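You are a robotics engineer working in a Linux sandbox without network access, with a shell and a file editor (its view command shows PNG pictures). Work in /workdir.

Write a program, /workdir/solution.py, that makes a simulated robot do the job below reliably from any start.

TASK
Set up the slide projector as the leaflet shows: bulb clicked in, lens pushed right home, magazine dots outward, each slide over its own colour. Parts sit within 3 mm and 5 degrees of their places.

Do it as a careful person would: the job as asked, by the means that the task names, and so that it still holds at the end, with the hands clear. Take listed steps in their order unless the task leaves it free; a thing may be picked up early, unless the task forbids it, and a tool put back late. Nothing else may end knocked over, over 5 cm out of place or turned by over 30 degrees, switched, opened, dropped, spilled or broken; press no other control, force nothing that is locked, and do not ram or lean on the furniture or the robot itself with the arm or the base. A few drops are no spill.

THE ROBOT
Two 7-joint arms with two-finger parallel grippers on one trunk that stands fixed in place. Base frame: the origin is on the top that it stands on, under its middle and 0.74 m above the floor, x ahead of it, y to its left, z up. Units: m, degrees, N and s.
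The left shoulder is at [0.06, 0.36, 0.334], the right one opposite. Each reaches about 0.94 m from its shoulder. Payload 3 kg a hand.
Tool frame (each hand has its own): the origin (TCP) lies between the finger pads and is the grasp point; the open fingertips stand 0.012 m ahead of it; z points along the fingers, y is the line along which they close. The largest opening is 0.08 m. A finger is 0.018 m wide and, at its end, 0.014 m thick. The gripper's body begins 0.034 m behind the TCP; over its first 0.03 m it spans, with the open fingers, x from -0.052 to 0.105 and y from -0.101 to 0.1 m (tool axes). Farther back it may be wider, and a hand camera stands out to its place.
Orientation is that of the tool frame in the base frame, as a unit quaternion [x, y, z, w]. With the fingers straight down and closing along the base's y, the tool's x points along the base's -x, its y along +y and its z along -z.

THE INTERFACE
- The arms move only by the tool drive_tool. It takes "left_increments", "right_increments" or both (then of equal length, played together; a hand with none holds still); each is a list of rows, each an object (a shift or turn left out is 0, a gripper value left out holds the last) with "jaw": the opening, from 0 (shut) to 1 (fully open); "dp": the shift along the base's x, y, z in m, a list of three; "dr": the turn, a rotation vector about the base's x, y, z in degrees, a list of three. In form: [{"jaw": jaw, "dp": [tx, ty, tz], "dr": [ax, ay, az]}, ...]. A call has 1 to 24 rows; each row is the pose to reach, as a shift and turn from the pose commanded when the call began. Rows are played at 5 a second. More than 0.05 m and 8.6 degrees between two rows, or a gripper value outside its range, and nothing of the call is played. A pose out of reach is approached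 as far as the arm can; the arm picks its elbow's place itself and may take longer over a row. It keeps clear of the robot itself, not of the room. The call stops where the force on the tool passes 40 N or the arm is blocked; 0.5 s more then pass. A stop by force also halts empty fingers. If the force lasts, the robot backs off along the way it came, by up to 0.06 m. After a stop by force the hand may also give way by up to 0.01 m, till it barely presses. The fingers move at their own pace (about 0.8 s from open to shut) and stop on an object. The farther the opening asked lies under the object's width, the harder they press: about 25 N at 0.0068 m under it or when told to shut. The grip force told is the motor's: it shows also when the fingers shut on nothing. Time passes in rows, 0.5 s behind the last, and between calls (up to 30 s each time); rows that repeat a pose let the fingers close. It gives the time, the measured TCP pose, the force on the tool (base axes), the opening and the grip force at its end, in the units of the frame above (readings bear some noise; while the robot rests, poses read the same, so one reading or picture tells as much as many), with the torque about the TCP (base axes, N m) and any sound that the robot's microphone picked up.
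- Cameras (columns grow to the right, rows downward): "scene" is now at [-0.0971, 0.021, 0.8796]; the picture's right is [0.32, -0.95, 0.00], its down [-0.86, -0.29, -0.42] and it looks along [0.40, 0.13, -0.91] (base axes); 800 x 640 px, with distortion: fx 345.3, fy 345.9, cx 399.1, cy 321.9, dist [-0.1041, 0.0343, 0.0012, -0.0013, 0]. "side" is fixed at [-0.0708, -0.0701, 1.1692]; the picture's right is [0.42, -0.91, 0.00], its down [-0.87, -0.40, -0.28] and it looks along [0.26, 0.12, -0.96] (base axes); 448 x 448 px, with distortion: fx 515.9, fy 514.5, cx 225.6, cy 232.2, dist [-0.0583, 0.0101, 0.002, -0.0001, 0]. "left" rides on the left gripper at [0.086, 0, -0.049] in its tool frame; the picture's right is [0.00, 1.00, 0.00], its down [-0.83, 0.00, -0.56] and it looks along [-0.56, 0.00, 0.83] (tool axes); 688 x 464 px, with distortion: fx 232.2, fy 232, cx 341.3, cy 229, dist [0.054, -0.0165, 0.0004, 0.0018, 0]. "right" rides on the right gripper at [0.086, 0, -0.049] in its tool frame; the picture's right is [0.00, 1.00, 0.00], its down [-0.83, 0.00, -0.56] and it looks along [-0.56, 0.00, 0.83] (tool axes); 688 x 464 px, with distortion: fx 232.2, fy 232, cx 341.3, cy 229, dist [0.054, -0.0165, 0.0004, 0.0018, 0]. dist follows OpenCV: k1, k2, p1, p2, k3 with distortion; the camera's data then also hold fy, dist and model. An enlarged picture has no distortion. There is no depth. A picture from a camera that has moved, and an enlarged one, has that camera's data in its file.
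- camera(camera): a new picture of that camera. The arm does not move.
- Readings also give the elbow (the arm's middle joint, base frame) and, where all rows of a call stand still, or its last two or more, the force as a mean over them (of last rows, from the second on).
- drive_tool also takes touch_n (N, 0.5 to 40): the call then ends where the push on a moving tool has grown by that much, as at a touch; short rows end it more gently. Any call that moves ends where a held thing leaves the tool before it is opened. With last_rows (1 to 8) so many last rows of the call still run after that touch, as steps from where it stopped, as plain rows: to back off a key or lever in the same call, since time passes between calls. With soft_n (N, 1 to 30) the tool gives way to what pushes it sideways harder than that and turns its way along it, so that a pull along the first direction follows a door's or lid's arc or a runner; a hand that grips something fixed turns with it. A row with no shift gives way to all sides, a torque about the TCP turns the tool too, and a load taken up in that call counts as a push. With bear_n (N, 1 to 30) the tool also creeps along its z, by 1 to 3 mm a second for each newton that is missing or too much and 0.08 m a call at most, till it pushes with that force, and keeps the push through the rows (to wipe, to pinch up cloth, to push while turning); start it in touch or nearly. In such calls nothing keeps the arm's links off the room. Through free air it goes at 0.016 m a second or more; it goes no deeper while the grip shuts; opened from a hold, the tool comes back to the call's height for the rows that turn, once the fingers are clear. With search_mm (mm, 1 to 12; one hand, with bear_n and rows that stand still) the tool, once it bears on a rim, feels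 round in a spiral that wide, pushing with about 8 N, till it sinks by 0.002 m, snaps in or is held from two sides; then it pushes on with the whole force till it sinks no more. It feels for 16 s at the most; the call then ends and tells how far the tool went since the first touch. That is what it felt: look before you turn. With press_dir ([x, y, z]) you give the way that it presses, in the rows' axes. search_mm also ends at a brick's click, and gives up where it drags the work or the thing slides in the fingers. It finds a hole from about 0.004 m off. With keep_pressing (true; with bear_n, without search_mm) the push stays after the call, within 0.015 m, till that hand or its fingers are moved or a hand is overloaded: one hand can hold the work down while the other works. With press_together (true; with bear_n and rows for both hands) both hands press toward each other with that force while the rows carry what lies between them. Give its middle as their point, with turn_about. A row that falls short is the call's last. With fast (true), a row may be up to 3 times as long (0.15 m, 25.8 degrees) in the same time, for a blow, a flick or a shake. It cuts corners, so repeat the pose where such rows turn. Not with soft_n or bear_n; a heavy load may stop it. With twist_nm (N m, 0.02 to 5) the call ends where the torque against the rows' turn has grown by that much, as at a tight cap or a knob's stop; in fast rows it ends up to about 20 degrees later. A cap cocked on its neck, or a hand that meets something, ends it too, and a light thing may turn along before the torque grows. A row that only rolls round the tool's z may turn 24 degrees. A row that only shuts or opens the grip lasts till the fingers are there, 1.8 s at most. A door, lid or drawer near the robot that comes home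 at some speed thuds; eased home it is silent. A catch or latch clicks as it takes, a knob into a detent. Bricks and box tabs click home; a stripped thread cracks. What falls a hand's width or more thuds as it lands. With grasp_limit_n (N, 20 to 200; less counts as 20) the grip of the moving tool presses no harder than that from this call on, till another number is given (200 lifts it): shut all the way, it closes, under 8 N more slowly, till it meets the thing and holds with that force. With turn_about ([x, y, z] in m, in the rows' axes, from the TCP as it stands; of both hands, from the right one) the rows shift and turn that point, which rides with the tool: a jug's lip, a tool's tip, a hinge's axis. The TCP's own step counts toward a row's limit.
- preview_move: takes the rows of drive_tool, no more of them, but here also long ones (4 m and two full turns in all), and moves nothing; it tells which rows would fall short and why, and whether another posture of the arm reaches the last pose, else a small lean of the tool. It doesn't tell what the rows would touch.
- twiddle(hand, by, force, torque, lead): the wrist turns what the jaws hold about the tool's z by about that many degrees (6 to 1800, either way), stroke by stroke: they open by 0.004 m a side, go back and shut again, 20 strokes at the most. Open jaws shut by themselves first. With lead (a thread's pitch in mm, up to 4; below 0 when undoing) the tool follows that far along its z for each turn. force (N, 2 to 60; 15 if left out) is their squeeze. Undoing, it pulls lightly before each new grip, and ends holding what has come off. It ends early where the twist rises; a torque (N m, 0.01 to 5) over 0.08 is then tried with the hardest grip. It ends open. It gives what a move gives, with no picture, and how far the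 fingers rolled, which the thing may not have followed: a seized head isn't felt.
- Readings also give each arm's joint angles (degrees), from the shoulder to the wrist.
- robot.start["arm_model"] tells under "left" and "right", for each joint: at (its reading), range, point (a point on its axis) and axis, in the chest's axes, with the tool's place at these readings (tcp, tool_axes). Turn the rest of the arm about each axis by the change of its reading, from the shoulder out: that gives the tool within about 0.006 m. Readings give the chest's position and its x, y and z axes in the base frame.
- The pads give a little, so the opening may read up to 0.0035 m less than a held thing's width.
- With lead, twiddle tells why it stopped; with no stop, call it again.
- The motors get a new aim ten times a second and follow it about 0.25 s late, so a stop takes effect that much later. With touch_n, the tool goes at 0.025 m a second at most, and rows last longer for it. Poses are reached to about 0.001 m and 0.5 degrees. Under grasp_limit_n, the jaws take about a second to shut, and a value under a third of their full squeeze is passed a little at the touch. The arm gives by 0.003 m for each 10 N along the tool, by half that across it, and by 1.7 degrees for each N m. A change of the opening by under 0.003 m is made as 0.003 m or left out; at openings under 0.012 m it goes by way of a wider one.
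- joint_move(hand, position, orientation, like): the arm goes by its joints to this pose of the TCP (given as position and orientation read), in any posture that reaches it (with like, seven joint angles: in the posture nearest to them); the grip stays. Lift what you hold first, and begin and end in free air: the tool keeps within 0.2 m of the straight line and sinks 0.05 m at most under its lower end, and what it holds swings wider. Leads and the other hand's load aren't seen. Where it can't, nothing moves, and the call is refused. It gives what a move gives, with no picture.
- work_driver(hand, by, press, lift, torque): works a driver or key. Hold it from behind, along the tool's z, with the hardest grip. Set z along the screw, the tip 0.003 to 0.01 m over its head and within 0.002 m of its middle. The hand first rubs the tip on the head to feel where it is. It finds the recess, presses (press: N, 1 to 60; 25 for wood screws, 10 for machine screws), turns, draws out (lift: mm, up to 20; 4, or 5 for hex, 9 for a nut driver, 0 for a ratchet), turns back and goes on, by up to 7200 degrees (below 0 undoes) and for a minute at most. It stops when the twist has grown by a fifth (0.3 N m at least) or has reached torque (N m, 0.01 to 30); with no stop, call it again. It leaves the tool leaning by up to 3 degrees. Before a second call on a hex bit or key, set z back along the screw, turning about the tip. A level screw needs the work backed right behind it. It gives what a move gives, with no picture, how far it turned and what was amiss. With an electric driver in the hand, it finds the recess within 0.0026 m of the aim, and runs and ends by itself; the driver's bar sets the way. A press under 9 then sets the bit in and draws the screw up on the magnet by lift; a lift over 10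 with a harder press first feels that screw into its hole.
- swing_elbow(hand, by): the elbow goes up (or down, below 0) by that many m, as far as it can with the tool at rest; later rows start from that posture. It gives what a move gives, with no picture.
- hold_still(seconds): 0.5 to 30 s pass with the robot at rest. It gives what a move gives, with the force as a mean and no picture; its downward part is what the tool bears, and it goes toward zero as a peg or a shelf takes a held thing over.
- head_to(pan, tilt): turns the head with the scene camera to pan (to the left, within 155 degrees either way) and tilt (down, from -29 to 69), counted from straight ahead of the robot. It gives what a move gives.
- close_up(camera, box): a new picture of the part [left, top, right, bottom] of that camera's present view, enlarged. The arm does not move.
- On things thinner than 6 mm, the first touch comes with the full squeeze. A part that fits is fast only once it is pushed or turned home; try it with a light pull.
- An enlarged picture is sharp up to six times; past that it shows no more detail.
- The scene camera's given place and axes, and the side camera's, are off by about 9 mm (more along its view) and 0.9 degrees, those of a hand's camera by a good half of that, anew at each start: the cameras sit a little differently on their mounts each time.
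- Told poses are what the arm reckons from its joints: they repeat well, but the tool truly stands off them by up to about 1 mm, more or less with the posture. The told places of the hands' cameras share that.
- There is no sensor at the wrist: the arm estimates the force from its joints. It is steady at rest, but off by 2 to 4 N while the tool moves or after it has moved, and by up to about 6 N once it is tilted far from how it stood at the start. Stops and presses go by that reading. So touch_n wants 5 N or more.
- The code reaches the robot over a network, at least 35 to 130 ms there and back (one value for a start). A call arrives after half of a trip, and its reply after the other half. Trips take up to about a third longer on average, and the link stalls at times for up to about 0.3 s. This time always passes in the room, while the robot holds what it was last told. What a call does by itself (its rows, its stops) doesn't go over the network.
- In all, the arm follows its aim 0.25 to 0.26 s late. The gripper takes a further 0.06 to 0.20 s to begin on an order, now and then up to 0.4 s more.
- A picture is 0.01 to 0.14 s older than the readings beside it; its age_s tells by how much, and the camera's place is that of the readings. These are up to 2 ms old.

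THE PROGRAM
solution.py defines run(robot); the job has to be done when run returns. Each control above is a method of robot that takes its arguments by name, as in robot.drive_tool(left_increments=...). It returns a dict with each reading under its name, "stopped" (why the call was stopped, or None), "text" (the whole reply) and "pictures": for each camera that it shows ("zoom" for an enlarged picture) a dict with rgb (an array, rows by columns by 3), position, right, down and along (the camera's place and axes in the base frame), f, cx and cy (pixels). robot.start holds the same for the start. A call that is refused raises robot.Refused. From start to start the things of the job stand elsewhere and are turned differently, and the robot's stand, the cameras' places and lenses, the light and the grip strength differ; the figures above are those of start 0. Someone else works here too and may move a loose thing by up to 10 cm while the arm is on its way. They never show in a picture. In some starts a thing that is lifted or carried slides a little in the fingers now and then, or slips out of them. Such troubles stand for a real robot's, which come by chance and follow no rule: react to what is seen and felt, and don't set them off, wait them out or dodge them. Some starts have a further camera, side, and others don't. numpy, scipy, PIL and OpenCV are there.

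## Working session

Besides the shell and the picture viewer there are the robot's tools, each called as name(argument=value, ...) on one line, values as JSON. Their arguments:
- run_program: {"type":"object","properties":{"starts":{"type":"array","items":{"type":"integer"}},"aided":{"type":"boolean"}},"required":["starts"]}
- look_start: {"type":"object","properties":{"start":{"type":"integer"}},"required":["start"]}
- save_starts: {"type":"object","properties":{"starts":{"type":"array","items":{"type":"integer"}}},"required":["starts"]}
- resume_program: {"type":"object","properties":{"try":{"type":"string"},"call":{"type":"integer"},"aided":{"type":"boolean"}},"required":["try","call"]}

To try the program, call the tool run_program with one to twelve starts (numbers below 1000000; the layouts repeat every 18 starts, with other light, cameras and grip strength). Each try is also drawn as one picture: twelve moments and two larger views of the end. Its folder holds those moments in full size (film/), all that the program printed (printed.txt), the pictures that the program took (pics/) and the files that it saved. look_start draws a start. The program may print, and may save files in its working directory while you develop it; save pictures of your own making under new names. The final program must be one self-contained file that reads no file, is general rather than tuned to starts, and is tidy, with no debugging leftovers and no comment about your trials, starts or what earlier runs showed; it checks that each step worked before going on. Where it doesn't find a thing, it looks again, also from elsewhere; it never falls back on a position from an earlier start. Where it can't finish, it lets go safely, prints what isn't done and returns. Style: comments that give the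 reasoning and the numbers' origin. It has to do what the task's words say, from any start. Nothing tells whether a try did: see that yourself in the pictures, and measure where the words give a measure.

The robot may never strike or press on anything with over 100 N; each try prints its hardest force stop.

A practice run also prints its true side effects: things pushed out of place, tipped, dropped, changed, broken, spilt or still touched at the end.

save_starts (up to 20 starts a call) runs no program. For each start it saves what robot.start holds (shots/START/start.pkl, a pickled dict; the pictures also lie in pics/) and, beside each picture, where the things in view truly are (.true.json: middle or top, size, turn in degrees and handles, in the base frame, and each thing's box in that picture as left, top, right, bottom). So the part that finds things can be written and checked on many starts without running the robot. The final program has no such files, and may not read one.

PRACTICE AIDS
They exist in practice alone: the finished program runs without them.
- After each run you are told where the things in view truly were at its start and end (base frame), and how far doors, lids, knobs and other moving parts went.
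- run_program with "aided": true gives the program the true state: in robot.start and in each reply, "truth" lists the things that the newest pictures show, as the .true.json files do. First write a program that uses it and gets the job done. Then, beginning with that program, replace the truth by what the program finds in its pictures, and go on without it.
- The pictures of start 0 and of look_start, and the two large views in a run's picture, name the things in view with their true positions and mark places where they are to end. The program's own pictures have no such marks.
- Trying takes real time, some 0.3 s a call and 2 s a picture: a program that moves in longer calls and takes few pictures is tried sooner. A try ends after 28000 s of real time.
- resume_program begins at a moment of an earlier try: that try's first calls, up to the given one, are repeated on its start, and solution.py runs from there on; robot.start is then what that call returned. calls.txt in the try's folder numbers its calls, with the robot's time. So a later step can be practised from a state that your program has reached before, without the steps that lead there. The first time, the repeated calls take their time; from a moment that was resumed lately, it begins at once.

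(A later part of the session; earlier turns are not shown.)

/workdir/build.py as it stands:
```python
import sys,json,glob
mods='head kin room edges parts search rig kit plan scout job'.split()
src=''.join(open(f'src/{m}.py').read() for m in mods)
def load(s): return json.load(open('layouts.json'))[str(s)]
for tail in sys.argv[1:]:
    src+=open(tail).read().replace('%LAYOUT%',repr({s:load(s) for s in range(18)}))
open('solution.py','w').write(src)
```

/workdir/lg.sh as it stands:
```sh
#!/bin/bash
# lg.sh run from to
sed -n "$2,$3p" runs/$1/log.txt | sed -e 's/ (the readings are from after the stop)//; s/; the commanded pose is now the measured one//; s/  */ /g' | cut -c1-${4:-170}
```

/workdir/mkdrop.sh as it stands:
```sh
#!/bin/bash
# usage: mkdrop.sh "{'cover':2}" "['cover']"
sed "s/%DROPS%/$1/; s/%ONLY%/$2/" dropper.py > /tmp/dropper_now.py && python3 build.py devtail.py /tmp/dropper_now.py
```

resume_program(try="045_start240", call=66, aided=true)

```text
start 240: the program ran to its end; ended at 222 s after 74 calls; force stops 0; side effects: none; picture: runs/052_start240/film.png
truly, at the start (base frame, m): slide projector middle [0.309, -0.217, 0.059], turned -93.0 degrees; condenser lens middle [0.18, 0.016, 0.03], turned -108.0 degrees; heat filter middle [0.167, -0.026, 0.03], turned -108.0 degrees; lamp house cover middle [0.373, 0.08, 0.048], turned 81.0 degrees; projection lens middle [0.5, -0.444, 0.023], turned 91.0 degrees; slide magazine middle [0.448, -0.571, 0.014], turned 59.0 degrees; red slide middle [0.271, -0.519, 0.029], turned -85.0 degrees; white slide middle [0.261, -0.412, 0.029], turned -85.0 degrees; blue slide middle [0.275, -0.555, 0.029], turned -85.0 degrees; yellow slide middle [0.265, -0.448, 0.029], turned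 -85.0 degrees; green slide middle [0.268, -0.483, 0.029], turned -85.0 degrees; projector bulb middle [0.111, 0.185, 0.014], turned -165.0 degrees; leaflet middle [0.611, -0.172, 0.133], turned -88.0 degrees; slide rack middle [0.268, -0.483, 0.009], turned -85.0 degrees; lens cradle middle [0.425, -0.425, 0.008], turned -90.0 degrees
truly, at the end (base frame, m): slide projector middle [0.309, -0.217, 0.059], turned -93.0 degrees; condenser lens middle [0.18, 0.016, 0.03], turned -108.0 degrees; heat filter middle [0.167, -0.026, 0.03], turned -108.0 degrees; lamp house cover middle [0.353, -0.164, 0.098], turned 88.0 degrees; projection lens middle [0.5, -0.444, 0.023], turned 91.0 degrees; slide magazine middle [0.448, -0.571, 0.014], turned 59.0 degrees; red slide middle [0.271, -0.519, 0.029], turned -85.0 degrees; white slide middle [0.261, -0.412, 0.029], turned -85.0 degrees; blue slide middle [0.275, -0.555, 0.029], turned -85.0 degrees; yellow slide middle [0.265, -0.448, 0.029], turned -85.0 degrees; green slide middle [0.268, -0.483, 0.029], turned -85.0 degrees; projector bulb middle [0.111, 0.185, 0.014], turned -165.0 degrees; slide rack middle [0.268, -0.483, 0.009], turned -85.0 degrees; lens cradle middle [0.425, -0.425, 0.008], turned -90.0 degrees
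The projector is set up.
```

```bash
cd /workdir && python3 mkres.py runs/045_start234 s028.pkl "['magazine']"
```

```text
runs/045_start234/s028.pkl time 224.6 call 142
```

resume_program(try="045_start234", call=142, aided=true)

```text
start 234: the program ran to its end; ended at 397 s after 106 calls; force stops 0; side effects: none; picture: runs/053_start234/film.png
truly, at the start (base frame, m): slide projector middle [0.215, 0.152, 0.059], turned -6.0 degrees; condenser lens middle [0.21, 0.4, 0.03], turned -82.0 degrees; heat filter middle [0.216, 0.356, 0.03], turned -82.0 degrees; lamp house cover middle [0.343, 0.424, 0.048], turned -12.0 degrees; projection lens middle [0.347, -0.053, 0.028], turned -145.0 degrees; slide magazine middle [0.382, -0.212, 0.014], turned 105.0 degrees; red slide middle [0.189, -0.155, 0.029], turned -62.0 degrees; white slide middle [0.138, -0.06, 0.029], turned -62.0 degrees; blue slide middle [0.206, -0.187, 0.029], turned -62.0 degrees; yellow slide middle [0.155, -0.092, 0.029], turned -62.0 degrees; green slide middle [0.172, -0.124, 0.029], turned -62.0 degrees; projector bulb middle [0.315, 0.535, 0.014], turned 85.0 degrees; glass rack middle [0.213, 0.378, 0.01], turned -82.0 degrees; lamp block middle [0.21, 0.495, 0.01], turned -90.0 degrees
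truly, at the end (base frame, m): slide projector middle [0.215, 0.152, 0.059], turned -6.0 degrees; condenser lens middle [0.21, 0.4, 0.03], turned -82.0 degrees; heat filter middle [0.216, 0.356, 0.03], turned -82.0 degrees; lamp house cover middle [0.164, 0.2, 0.098], turned -6.0 degrees; projection lens middle [0.294, 0.186, 0.083], turned -6.0 degrees; slide magazine middle [0.21, 0.098, 0.064], turned -7.0 degrees; red slide middle [0.189, -0.155, 0.029], turned -62.0 degrees; white slide middle [0.138, -0.06, 0.029], turned -62.0 degrees; blue slide middle [0.206, -0.187, 0.029], turned -62.0 degrees; yellow slide middle [0.155, -0.092, 0.029], turned -62.0 degrees; green slide middle [0.172, -0.124, 0.029], turned -62.0 degrees; projector bulb middle [0.315, 0.535, 0.014], turned 85.0 degrees; lamp block middle [0.21, 0.495, 0.01], turned -90.0 degrees
The projector is set up.
```

```bash
cd /workdir && ./lg.sh 053_start234 1 60 150 | grep -v "^ *>" | head -40; python3 mkres.py runs/045_start237 s037.pkl "['magazine']"
```

```text
 recover False t 226 real 65
 survey t 226 real 65
 overview -> True
 f001_condenser confirm found 0.47 share 0.50 moved [-0.5 0.1 -0.1] [-0. 0. -1.6] vs truth [-0.4 2.6 -0. ]
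 f002_magazine climb12 w0.045 found 0.71 share 1.00 moved [ 0.1 -0.9 27.3] [ 35.2 175.4 0.8] vs truth [-0.3 -0.1 27.3]
 survey -> leaflet [597 53 0]; projector [215 153 0] d1; magazine [273 -39 27] d27; red slide [ 190 -156 29] d1; blue slide [ 206 -187 29] d1; yellow 
== install magazine t 233 real 82
 inspect magazine t 233 real 82
 f003_magazine refine found 0.86 share 1.00 moved [-0.3 0.3 0.6] [-0. 0.1 0.1] vs truth [-0.6 0.2 27.9]
 f004_magazine climb2 w0.849 found 0.85 share 1.00 moved [ 0.2 -0. -0.1] [ 0. -0.2 0. ] vs truth [-0.4 0.2 27.9]
 f005_magazine refine found 0.83 share 1.00 moved [ 0.1 0.5 -0.1] [-0.2 0.2 -0.1] vs truth [-0.3 0.7 27.8]
 f006_magazine climb2 w0.822 found 0.82 share 1.00 moved [ 0. 0. -0.1] [-0.1 -0. 0. ] vs truth [-0.3 0.7 27.9]
 read_dots -> magazine red white blue yellow green
 plan_pick -> magazine 28.6 right grip w58 c6.0 visit 2.6 [ 43. 4. 10. 157. -3. 19. -113.]
 f007_magazine refine found 0.76 share 1.00 moved [ 0.7 -0.4 0.4] [-0. -0.5 0.2] vs truth [ 0.4 0.4 28.3]
 f008_magazine climb2 w0.706 found 0.71 share 1.00 moved [-0.1 -0. 0. ] [ 0.1 -0.3 -0.1] vs truth [ 0.4 0.3 28. ]
 grasp -> width 58.1
 f009_magazine check_hold found 0.78 share 0.77 moved [-0.8 -0.1 -0. ] [-0.1 0. 0. ] vs truth [ 0.2 0.4 28.1]
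 hand_over magazine grip w58 c3.4 visit 6.4 [ 33. -10. -3. 150. 102. 64. -120.] visit 4.5 [ 89. -63. -69. 158. 37. 26. -84.] t 293 real 108
 f010_magazine check_hold found 0.75 share 0.78 moved [-0.7 -0.1 -0.1] [-0.1 0.2 -0. ] vs truth [ 1.4 -13.4 17.4]
 f011_magazine hand_over found 0.75 share 1.00 moved [ 0.5 -0.2 -0.2] [ 0.4 0.2 -0. ] vs truth [ 1.5 -13.6 16.5]
 grasp -> width 58.3
 f012_magazine check_hold found 0.76 share 0.98 moved [ 0.1 -0.1 0. ] [-0.4 -0.2 -0.1] vs truth [ 1.4 -13.5 16.7]
 set_down magazine t 318 real 127
 f013_magazine refine found 0.82 share 1.00 moved [ 0.6 -0.7 0.3] [-0.1 0. -0.2] vs truth [-0.4 -0.7 0.3]
 plan_pick -> magazine 5.81 right grip w58 c0.1 visit 2.1 [ 6. 2. -8. 158. 24. 24. -127.]
 f014_magazine refine found 0.82 share 1.00 moved [ 0.3 0.2 -0.3] [-0.2 -0.1 0.3] vs truth [-0.1 -0.5 -0. ]
 grasp -> width 58.1
 f015_magazine check_hold found 0.81 share 0.96 moved [-0.6 -0.1 -1. ] [ 0.4 -0.1 0.4] vs truth [-0.2 -0.2 0.4]
 put_in magazine visit 3.7 [ 33. 10. 33. 142. 13. 27. -121.] t 367 real 156
 f016_magazine check_hold found 0.82 share 0.96 moved [ 0.1 0. -0. ] [0. 0. 0.1] vs truth [0.5 1.5 0.7]
 f017_projector check_home found 0.75 share 0.39 moved [ 0.1 -0. 0.2] [ 0.1 -0. 0.1] vs truth [0.4 0.6 0.3]
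 f018_magazine check_hold found 0.84 share 0.96 moved [ 0.1 -0. -0. ] [0. 0. 0.1] vs truth [0.2 1.9 0.5]
 f019_projector check_home found 0.71 share 0.15 moved [-0.6 -0.1 0. ] [-0. 0. 0.] vs truth [-0.2 0.5 0.3]
 push_home -> True off [0.5 1.2 0.2] force [0.1, 0.0, 1.1]
 f020_projector check_home found 0.78 share 0.21 moved [ 0.3 0.2 -0.4] [ 0. -0. -0.] vs truth [ 0.1 0.7 -0.2]
 f021_magazine put_in found 0.86 share 0.96 moved [ 0.8 -0.5 0.3] [-0.1 -0.4 -0.5] vs truth [0.3 0.4 0.1]
 recover False t 388 real 177
 survey t 388 real 177
 overview -> True
runs/045_start237/s037.pkl time 312.8 call 191
```

resume_program(try="045_start237", call=191, aided=true)

```text
start 237: the program ran to its end; ended at 431 s after 71 calls; force stops 0; side effects: none; picture: runs/054_start237/film.png
truly, at the start (base frame, m): slide projector middle [0.331, 0.11, 0.059], turned -107.0 degrees; condenser lens middle [0.188, 0.349, 0.03], turned -57.0 degrees; heat filter middle [0.211, 0.312, 0.03], turned -57.0 degrees; lamp house cover middle [0.44, 0.365, 0.048], turned 116.0 degrees; projection lens middle [0.363, -0.119, 0.028], turned 176.0 degrees; slide magazine middle [0.466, -0.329, 0.014], turned 71.0 degrees; red slide middle [0.209, -0.178, 0.029], turned -120.0 degrees; white slide middle [0.263, -0.084, 0.029], turned -120.0 degrees; blue slide middle [0.191, -0.209, 0.029], turned -120.0 degrees; yellow slide middle [0.245, -0.115, 0.029], turned -120.0 degrees; green slide middle [0.227, -0.147, 0.029], turned -120.0 degrees; projector bulb middle [0.336, 0.467, 0.014], turned -13.0 degrees; leaflet middle [0.641, 0.078, 0.133], turned -94.0 degrees; lamp block middle [0.271, 0.46, 0.01], turned -121.0 degrees; glass rack middle [0.2, 0.33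, 0.01], turned -57.0 degrees
truly, at the end (base frame, m): slide projector middle [0.331, 0.11, 0.059], turned -107.0 degrees; condenser lens middle [0.188, 0.349, 0.03], turned -57.0 degrees; heat filter middle [0.211, 0.312, 0.03], turned -57.0 degrees; lamp house cover middle [0.388, 0.15, 0.098], turned 73.0 degrees; projection lens middle [0.349, 0.026, 0.083], turned -107.0 degrees; slide magazine middle [0.279, 0.126, 0.064], turned -107.0 degrees; red slide middle [0.209, -0.178, 0.029], turned -120.0 degrees; white slide middle [0.263, -0.084, 0.029], turned -120.0 degrees; blue slide middle [0.191, -0.209, 0.029], turned -120.0 degrees; yellow slide middle [0.245, -0.115, 0.029], turned -120.0 degrees; green slide middle [0.227, -0.147, 0.029], turned -120.0 degrees; projector bulb middle [0.336, 0.467, 0.014], turned -13.0 degrees; lamp block middle [0.271, 0.46, 0.01], turned -121.0 degrees
The projector is set up.
```

```bash
cd /workdir && cp -r src src_v5 && ls runs/045_start235/s*.pkl | head -8 | tr '\n' ' '; python3 mkres.py runs/045_start235 s046.pkl "['magazine']"
```

```text
runs/045_start235/s003.pkl runs/045_start235/s017.pkl runs/045_start235/s021.pkl runs/045_start235/s040.pkl runs/045_start235/s046.pkl runs/045_start235/s064.pkl runs/045_start235/s068.pkl runs/045_start235/s071.pkl runs/045_start235/s046.pkl time 411.9 call 249
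```

resume_program(try="045_start235", call=249, aided=true)

```text
start 235: the program ran to its end; ended at 548 s after 83 calls; force stops 0; side effects: none; picture: runs/055_start235/film.png
truly, at the start (base frame, m): slide projector middle [0.288, 0.007, 0.059], turned -74.0 degrees; condenser lens middle [0.256, 0.244, 0.03], turned -93.0 degrees; heat filter middle [0.254, 0.2, 0.03], turned -93.0 degrees; lamp house cover middle [0.367, 0.328, 0.048], turned -89.0 degrees; projection lens middle [0.357, -0.192, 0.023], turned 94.0 degrees; slide magazine middle [0.385, -0.448, 0.014], turned 116.0 degrees; red slide middle [0.262, -0.343, 0.029], turned -71.0 degrees; white slide middle [0.226, -0.242, 0.029], turned -71.0 degrees; blue slide middle [0.274, -0.377, 0.029], turned -71.0 degrees; yellow slide middle [0.238, -0.276, 0.029], turned -71.0 degrees; green slide middle [0.25, -0.31, 0.029], turned -71.0 degrees; projector bulb middle [0.176, 0.28, 0.014], turned 34.0 degrees; leaflet middle [0.588, -0.028, 0.133], turned -88.0 degrees; lens cradle middle [0.425, -0.225, 0.008], turned -90.0 degrees; slide rack middle [0.25, -0.31, 0.009], turned -71.0 degrees
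truly, at the end (base frame, m): slide projector middle [0.288, 0.007, 0.059], turned -74.0 degrees; condenser lens middle [0.256, 0.244, 0.03], turned -93.0 degrees; heat filter middle [0.254, 0.2, 0.03], turned -93.0 degrees; lamp house cover middle [0.313, 0.071, 0.098], turned 106.0 degrees; projection lens middle [0.349, -0.054, 0.083], turned -74.0 degrees; slide magazine middle [0.235, -0.008, 0.064], turned -74.0 degrees; red slide middle [0.262, -0.344, 0.029], turned -71.0 degrees; white slide middle [0.224, -0.241, 0.029], turned -71.0 degrees; blue slide middle [0.274, -0.378, 0.029], turned -71.0 degrees; yellow slide middle [0.237, -0.277, 0.029], turned -71.0 degrees; green slide middle [0.25, -0.311, 0.029], turned -71.0 degrees; projector bulb middle [0.176, 0.28, 0.014], turned 34.0 degrees
The projector is set up.
```

```bash
cd /workdir && ./mkdrop.sh "{n:1 for n in ['bulb','condenser','heat filter','cover','lens','magazine','red slide','white slide','blue slide','yellow slide','green slide']}" "[]" && tail -40 solution.py | head -5
```

```text
    return r
Job.end_shows = end_shows


# ================================================================ development: drops things on purpose
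```

run_program(starts=[415,416,417,426,427,428], aided=true)

```text
start 415: the program ran to its end; ended at 1818 s after 1074 calls; force stops 0; side effects: none; picture: runs/056_start415/film.png
truly, at the start (base frame, m): slide projector middle [0.288, 0.007, 0.059], turned -74.0 degrees; condenser lens middle [0.256, 0.244, 0.03], turned -93.0 degrees; heat filter middle [0.254, 0.2, 0.03], turned -93.0 degrees; lamp house cover middle [0.367, 0.328, 0.048], turned -89.0 degrees; projection lens middle [0.357, -0.192, 0.023], turned 94.0 degrees; slide magazine middle [0.385, -0.448, 0.014], turned 116.0 degrees; red slide middle [0.262, -0.343, 0.029], turned -71.0 degrees; white slide middle [0.226, -0.242, 0.029], turned -71.0 degrees; blue slide middle [0.274, -0.377, 0.029], turned -71.0 degrees; yellow slide middle [0.238, -0.276, 0.029], turned -71.0 degrees; green slide middle [0.25, -0.31, 0.029], turned -71.0 degrees; projector bulb middle [0.176, 0.28, 0.014], turned 34.0 degrees; leaflet middle [0.588, -0.028, 0.133], turned -88.0 degrees; lens cradle middle [0.425, -0.225, 0.008], turned -90.0 degrees
truly, at the end (base frame, m): slide projector middle [0.288, 0.007, 0.059], turned -74.0 degrees; condenser lens middle [0.256, 0.244, 0.03], turned -92.0 degrees; heat filter middle [0.254, 0.2, 0.03], turned -92.0 degrees; lamp house cover middle [0.429, 0.1, 0.046], turned -56.0 degrees; projection lens middle [0.357, -0.192, 0.023], turned 94.0 degrees; slide magazine middle [0.385, -0.448, 0.014], turned 116.0 degrees; red slide middle [0.262, -0.343, 0.029], turned -71.0 degrees; white slide middle [0.226, -0.242, 0.029], turned -71.0 degrees; blue slide middle [0.274, -0.377, 0.029], turned -71.0 degrees; yellow slide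 middle [0.238, -0.276, 0.029], turned -71.0 degrees; green slide middle [0.25, -0.31, 0.029], turned -71.0 degrees; projector bulb middle [0.601, -0.461, 0.014], turned -167.0 degrees
Setback: dropped on purpose.
Setback: dropped on purpose.
Setback: the bulb seems to have slipped.
Setback: no hand can put the bulb in.
Setback: no hand can put the bulb in.
Setback: the bulb has slipped out.
Setback: the right arm didn't get there: stopped (right hand): the held thing left the tool; the commanded pose is now the measured one.
Setback: no hand can put the bulb in.
Setback: no hand can put the bulb in.
Setback: no hand can put the bulb in.
Setback: no hand can put the bulb in.
Setback: no hand can put the bulb in.
Not done: bulb, condenser, heat filter, cover, lens, magazine, red slide, white slide, blue slide, yellow slide, green slide.

start 416: the program ran to its end; ended at 1386 s after 760 calls; force stops 0; side effects: none; picture: runs/056_start416/film.png
truly, at the start (base frame, m): slide projector middle [0.271, 0.219, 0.059], turned -100.0 degrees; condenser lens middle [0.188, 0.45, 0.03], turned -85.0 degrees; heat filter middle [0.193, 0.406, 0.03], turned -85.0 degrees; lamp house cover middle [0.405, 0.547, 0.048], turned 1.0 degrees; projection lens middle [0.458, 0.084, 0.023], turned 111.0 degrees; slide magazine middle [0.506, -0.188, 0.014], turned 43.0 degrees; red slide middle [0.167, -0.084, 0.029], turned -103.0 degrees; white slide middle [0.192, 0.021, 0.029], turned -103.0 degrees; blue slide middle [0.159, -0.119, 0.029], turned -103.0 degrees; yellow slide middle [0.184, -0.014, 0.029], turned -103.0 degrees; green slide middle [0.175, -0.049, 0.029], turned -103.0 degrees; leaflet middle [0.648, 0.183, 0.133], turned -90.0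 degrees; lens cradle middle [0.425, -0.025, 0.008], turned -90.0 degrees; lamp block middle [0.26, 0.545, 0.01], turned -90.0 degrees; glass rack middle [0.191, 0.428, 0.01], turned -85.0 degrees
truly, at the end (base frame, m): slide projector middle [0.271, 0.219, 0.059], turned -100.0 degrees; condenser lens middle [0.321, 0.265, 0.084], turned -100.0 degrees; heat filter middle [0.315, 0.23, 0.084], turned -100.0 degrees; lamp house cover middle [0.321, 0.265, 0.098], turned -100.0 degrees; projection lens middle [0.299, 0.138, 0.083], turned -100.0 degrees; slide magazine middle [0.217, 0.229, 0.064], turned -100.0 degrees; red slide middle [0.225, 0.273, 0.079], turned 80.0 degrees; white slide middle [0.221, 0.251, 0.079], turned -100.0 degrees; blue slide middle [0.218, 0.229, 0.079], turned -100.0 degrees; yellow slide middle [0.214, 0.208, 0.079], turned -100.0 degrees; green slide middle [0.208, 0.186, 0.079], turned -100.0 degrees; lamp block middle [0.26, 0.545, 0.01], turned -90.0 degrees; glass rack middle [0.191, 0.428, 0.01], turned -85.0 degrees
Setback: dropped on purpose.
Setback: the bulb seems to have slipped.
Setback: dropped on purpose.
Setback: dropped on purpose.
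Setback: dropped on purpose.
Setback: dropped on purpose.
Setback: the blue slide seems to have slipped.
Setback: dropped on purpose.
The projector is set up.

start 417: the program ran to its end; ended at 1260 s after 666 calls; force stops 0; side effects: none; picture: runs/056_start417/film.png
truly, at the start (base frame, m): slide projector middle [0.331, 0.11, 0.059], turned -107.0 degrees; condenser lens middle [0.188, 0.349, 0.03], turned -57.0 degrees; heat filter middle [0.211, 0.312, 0.03], turned -57.0 degrees; lamp house cover middle [0.44, 0.365, 0.048], turned 116.0 degrees; projection lens middle [0.363, -0.119, 0.028], turned 176.0 degrees; slide magazine middle [0.466, -0.329, 0.014], turned 71.0 degrees; red slide middle [0.209, -0.178, 0.029], turned -120.0 degrees; white slide middle [0.263, -0.084, 0.029], turned -120.0 degrees; blue slide middle [0.191, -0.209, 0.029], turned -120.0 degrees; yellow slide middle [0.245, -0.115, 0.029], turned -120.0 degrees; green slide middle [0.227, -0.147, 0.029], turned -120.0 degrees; projector bulb middle [0.336, 0.467, 0.014], turned -13.0 degrees; leaflet middle [0.641, 0.078, 0.133], turned -94.0 degrees; lamp block middle [0.271, 0.46, 0.01], turned -121.0 degrees; glass rack middle [0.2, 0.33, 0.01], turned -57.0 degrees
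truly, at the end (base frame, m): slide projector middle [0.331, 0.11, 0.059], turned -107.0 degrees; condenser lens middle [0.387, 0.149, 0.084], turned -107.0 degrees; heat filter middle [0.377, 0.115, 0.084], turned -107.0 degrees; lamp house cover middle [0.388, 0.151, 0.098], turned 73.0 degrees; projection lens middle [0.35, 0.026, 0.083], turned -107.0 degrees; slide magazine middle [0.522, 0.026, 0.029], turned -96.0 degrees; red slide middle [0.209, -0.178, 0.029], turned -120.0 degrees; white slide middle [0.263, -0.084, 0.029], turned -120.0 degrees; blue slide middle [0.191, -0.209, 0.029], turned -120.0 degrees; yellow slide middle [0.245, -0.115, 0.029], turned -120.0 degrees; green slide middle [0.227, -0.147, 0.029], turned -120.0 degrees; projector bulb middle [0.399, 0.187, 0.088], turned 34.0 degrees; lamp block middle [0.271, 0.46, 0.01], turned -121.0 degrees
Setback: dropped on purpose.
Setback: dropped on purpose.
Setback: dropped on purpose.
Setback: something is in the way of the fingers at the magazine.
Setback: dropped on purpose.
Setback: the magazine isn't where it was.
Setback: no hand has room to take the magazine.
Setback: no hand has room to take the magazine.
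Setback: no hand has room to take the magazine.
Setback: the magazine isn't where it was.
Setback: no hand has room to take the magazine.
Setback: no hand has room to take the magazine.
Setback: no hand has room to take the magazine.
Setback: no hand has room to take the magazine.
Setback: no hand has room to take the magazine.
Not done: magazine, red slide, white slide, blue slide, yellow slide, green slide.

start 426: the program ran to its end; ended at 2062 s after 1037 calls; force stops 0; side effects: projector cradle was pushed out of place; picture: runs/056_start426/film.png
truly, at the start (base frame, m): slide projector middle [0.265, 0.019, 0.059], turned -179.0 degrees; condenser lens middle [0.275, 0.215, 0.03], turned -92.0 degrees; heat filter middle [0.273, 0.171, 0.03], turned -92.0 degrees; lamp house cover middle [0.372, 0.291, 0.048], turned 87.0 degrees; projection lens middle [0.439, -0.03, 0.023], turned 105.0 degrees; slide magazine middle [0.49, -0.379, 0.014], turned 20.0 degrees; red slide middle [0.226, -0.292, 0.029], turned -108.0 degrees; white slide middle [0.259, -0.189, 0.029], turned -108.0 degrees; blue slide middle [0.215, -0.327, 0.029], turned -108.0 degrees; yellow slide middle [0.248, -0.224, 0.029], turned -108.0 degrees; green slide middle [0.237, -0.258, 0.029], turned -108.0 degrees; projector bulb middle [0.168, 0.221, 0.014], turned 112.0 degrees; leaflet middle [0.645, -0.029, 0.133], turned -93.0 degrees; lens cradle middle [0.425, -0.225, 0.008], turned -90.0 degrees; glass rack middle [0.274, 0.193, 0.01], turned -92.0 degrees
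truly, at the end (base frame, m): slide projector middle [0.265, 0.019, 0.059], turned -179.0 degrees; condenser lens middle [0.32, -0.021, 0.084], turned 2.0 degrees; heat filter middle [0.284, -0.022, 0.084], turned -179.0 degrees; lamp house cover middle [0.321, -0.022, 0.098], turned -178.0 degrees; projection lens middle [0.191, -0.025, 0.083], turned -178.0 degrees; slide magazine middle [0.264, 0.074, 0.064], turned -179.0 degrees; red slide middle [0.489, -0.343, 0.001], turned 176.0 degrees; white slide middle [0.287, 0.073, 0.079], turned -179.0 degrees; blue slide middle [0.255, -0.004, 0.075], turned 178.0 degrees; yellow slide middle [0.242, 0.074, 0.079], turned -178.0 degrees; green slide middle [0.187, -0.377, 0.002], turned -111.0 degrees; projector bulb middle [0.359, -0.021, 0.088], turned 35.0 degrees
Setback: dropped on purpose.
Setback: dropped on purpose.
Setback: dropped on purpose.
Setback: dropped on purpose.
Setback: the left arm didn't get there: row 1 (row 1: the arm would meet the robot's body; short by 0.004 m and 1.0 degrees).
Setback: dropped on purpose.
Setback: dropped on purpose.
Setback: the white slide isn't where it was.
Setback: something is in the way of the fingers at the white slide.
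Setback: something is in the way of the fingers at the white slide.
Setback: something is in the way of the fingers at the white slide.
Setback: dropped on purpose.
Setback: dropped on purpose.
Setback: dropped on purpose.
Setback: the red slide isn't where it was.
Setback: the red slide isn't where it was.
Setback: the red slide isn't where it was.
Setback: the red slide isn't where it was.
Setback: the red slide isn't where it was.
Setback: the red slide isn't where it was.
Setback: the red slide isn't where it was.
Setback: the red slide isn't where it was.
Setback: the red slide isn't where it was.
Setback: the red slide isn't where it was.
Setback: the red slide isn't where it was.
Setback: the red slide isn't where it was.
Not done: red slide, blue slide, green slide.

start 427: the program ran to its end; ended at 467 s after 229 calls; force stops 0; side effects: none; picture: runs/056_start427/film.png
truly, at the start (base frame, m): slide projector middle [0.258, -0.123, 0.059], turned 89.0 degrees; condenser lens middle [0.246, 0.115, 0.03], turned -109.0 degrees; heat filter middle [0.232, 0.074, 0.03], turned -109.0 degrees; lamp house cover middle [0.4, 0.178, 0.048], turned -105.0 degrees; projection lens middle [0.424, -0.145, 0.023], turned -112.0 degrees; slide magazine middle [0.487, -0.52, 0.014], turned -129.0 degrees; red slide middle [0.338, -0.412, 0.029], turned -67.0 degrees; white slide middle [0.295, -0.313, 0.029], turned -67.0 degrees; blue slide middle [0.352, -0.445, 0.029], turned -67.0 degrees; yellow slide middle [0.31, -0.346, 0.029], turned -67.0 degrees; green slide middle [0.324, -0.379, 0.029], turned -67.0 degrees; projector bulb middle [0.062, 0.238, 0.014], turned 115.0 degrees; leaflet middle [0.638, -0.075, 0.133], turned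 -85.0 degrees; slide rack middle [0.324, -0.379, 0.009], turned -67.0 degrees; lens cradle middle [0.425, -0.325, 0.008], turned -90.0 degrees
truly, at the end (base frame, m): slide projector middle [0.258, -0.123, 0.059], turned 89.0 degrees; condenser lens middle [0.22, -0.141, 0.077], turned 3.0 degrees; heat filter middle [0.232, 0.074, 0.03], turned -109.0 degrees; lamp house cover middle [0.4, 0.178, 0.048], turned -105.0 degrees; projection lens middle [0.424, -0.145, 0.023], turned -112.0 degrees; slide magazine middle [0.487, -0.52, 0.014], turned -129.0 degrees; red slide middle [0.338, -0.412, 0.029], turned -67.0 degrees; white slide middle [0.295, -0.313, 0.029], turned -67.0 degrees; blue slide middle [0.352, -0.445, 0.029], turned -67.0 degrees; yellow slide middle [0.31, -0.346, 0.029], turned -67.0 degrees; green slide middle [0.324, -0.379, 0.029], turned -67.0 degrees; projector bulb middle [0.214, -0.215, 0.088], turned 23.0 degrees; slide rack middle [0.324, -0.379, 0.009], turned -67.0 degrees
Setback: dropped on purpose.
Setback: the right hand didn't get there: stopped in row 8 (right hand): the held thing left the tool; the commanded pose is now the measured one.
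Setback: dropped on purpose.
Setback: no hand has room to take the condenser.
Setback: no hand has room to take the condenser.
Setback: no hand has room to take the condenser.
Setback: no hand has room to take the condenser.
Setback: no hand has room to take the condenser.
Setback: no hand has room to take the condenser.
Setback: no hand has room to take the condenser.
Setback: no hand has room to take the condenser.
Setback: no hand has room to take the condenser.
Setback: no hand has room to take the condenser.
Setback: no hand has room to take the condenser.
Not done: condenser, heat filter, cover, lens, magazine, red slide, white slide, blue slide, yellow slide, green slide.

start 428: the program ran to its end; ended at 1163 s after 650 calls; force stops 0; side effects: none; picture: runs/056_start428/film.png
truly, at the start (base frame, m): slide projector middle [0.287, 0.065, 0.059], turned 178.0 degrees; condenser lens middle [0.228, 0.265, 0.03], turned -81.0 degrees; heat filter middle [0.235, 0.221, 0.03], turned -81.0 degrees; lamp house cover middle [0.401, 0.257, 0.048], turned 100.0 degrees; projection lens middle [0.415, -0.106, 0.023], turned 92.0 degrees; slide magazine middle [0.448, -0.285, 0.014], turned 93.0 degrees; red slide middle [0.168, -0.253, 0.029], turned -112.0 degrees; white slide middle [0.208, -0.152, 0.029], turned -112.0 degrees; blue slide middle [0.154, -0.286, 0.029], turned -112.0 degrees; yellow slide middle [0.194, -0.186, 0.029], turned -112.0 degrees; green slide middle [0.181, -0.219, 0.029], turned -112.0 degrees; projector bulb middle [0.079, 0.241, 0.014], turned 179.0 degrees; leaflet middle [0.582, 0.014, 0.133], turned -93.0 degrees; glass rack middle [0.231, 0.243, 0.01], turned -81.0 degrees
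truly, at the end (base frame, m): slide projector middle [0.287, 0.065, 0.059], turned 178.0 degrees; condenser lens middle [0.34, 0.02, 0.084], turned 178.0 degrees; heat filter middle [0.304, 0.022, 0.084], turned 178.0 degrees; lamp house cover middle [0.458, 0.307, 0.04], turned 100.0 degrees; projection lens middle [0.415, -0.106, 0.023], turned 92.0 degrees; slide magazine middle [0.448, -0.285, 0.014], turned 93.0 degrees; red slide middle [0.168, -0.253, 0.029], turned -112.0 degrees; white slide middle [0.208, -0.152, 0.029], turned -112.0 degrees; blue slide middle [0.154, -0.286, 0.029], turned -112.0 degrees; yellow slide middle [0.194, -0.186, 0.029], turned -112.0 degrees; green slide middle [0.181, -0.219, 0.029], turned -112.0 degrees; projector bulb middle [0.379, 0.019, 0.088], turned 15.0 degrees
Setback: dropped on purpose.
Setback: dropped on purpose.
Setback: dropped on purpose.
Setback: dropped on purpose.
Setback: the fingers missed the cover.
Setback: the fingers missed the cover.
Setback: the fingers missed the cover.
Setback: the fingers missed the cover.
Setback: the fingers missed the cover.
Setback: the fingers missed the cover.
Setback: the fingers missed the cover.
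Setback: the fingers missed the cover.
Setback: the fingers missed the cover.
Setback: the fingers missed the cover.
Setback: the fingers missed the cover.
Not done: cover, lens, magazine, red slide, white slide, blue slide, yellow slide, green slide.
```

```bash
cd /workdir; ls; wc -l src/*.py; ls runs | tail -30
```

```text
a.py
az.json
ba.py
build.py
cache
dev.py
devtail.py
dropper.py
dump.py
dv.py
e1.py
e2.py
e3.py
e4.py
e5.py
e6.py
e7.py
ed.py
ends.pkl
ex.py
feet_med.pkl
footdata.pkl
good_v4.py
layouts.json
lg.sh
m.jpg
m_fing.py
m_parts.py
m_proj.pkl
m_proj.py
m_proj2.pkl
m_proj2.py
measure.py
mkdrop.sh
mkres.py
mont.py
mounts.pkl
o1.txt
o2.txt
old_job.txt
pics
probe.py
rect.py
runs
s1
s2
scene_true.pkl
shots
show.py
solution.py
src
src_v1
src_v2
src_v3
src_v4
src_v5
src_v5pre
st5.py
start0
stats.py
summ.py
sv.py
t10.py
t11.py
t12.py
t13.py
t14.py
t15.py
t16.py
t17.py
t18.py
t19.py
t2.py
t20.py
t21.py
t22.py
t23.py
t24.py
t25.py
t26.py
t27.py
t28.py
t29.py
t3.py
t30.py
t31.py
t32.py
t33.py
t34.py
t35.py
t36.py
t37.py
t38.py
t39.py
t4.py
t40.py
t41.py
t42.py
t43.py
t44.py
t45.py
t46.py
t47.py
t48.py
t49.py
t5.py
t50.py
t51.py
t52.py
t52.txt
t53.py
t54.py
t55.py
t56.py
t57.py
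t6.py
t60.py
t61.py
t62.py
t63.py
t64.py
t65.py
t66.py
t67.py
t68.py
t69.py
t7.py
t70.py
t71.py
t72.py
t73.py
t74.py
t8.py
t9.py
t_kin.py
t_plan.py
topview.py
v
x1.py
x10.py
x2.py
x3.py
x4.py
x5.py
x6.py
x7.py
x8.py
x9.py
   283 src/edges.py
    13 src/head.py
   480 src/job.py
   153 src/kin.py
   177 src/kit.py
   204 src/parts.py
   312 src/plan.py
   174 src/rig.py
   272 src/room.py
   414 src/scout.py
   159 src/search.py
  2641 total
047_start301
047_start302
047_start303
048_start246
049_start243
050_start250
050_start251
050_start252
050_start253
050_start254
050_start255
051_start400
051_start401
051_start402
051_start403
051_start404
051_start405
051_start406
051_start412
051_start414
052_start240
053_start234
054_start237
055_start235
056_start415
056_start416
056_start417
056_start426
056_start427
056_start428
```

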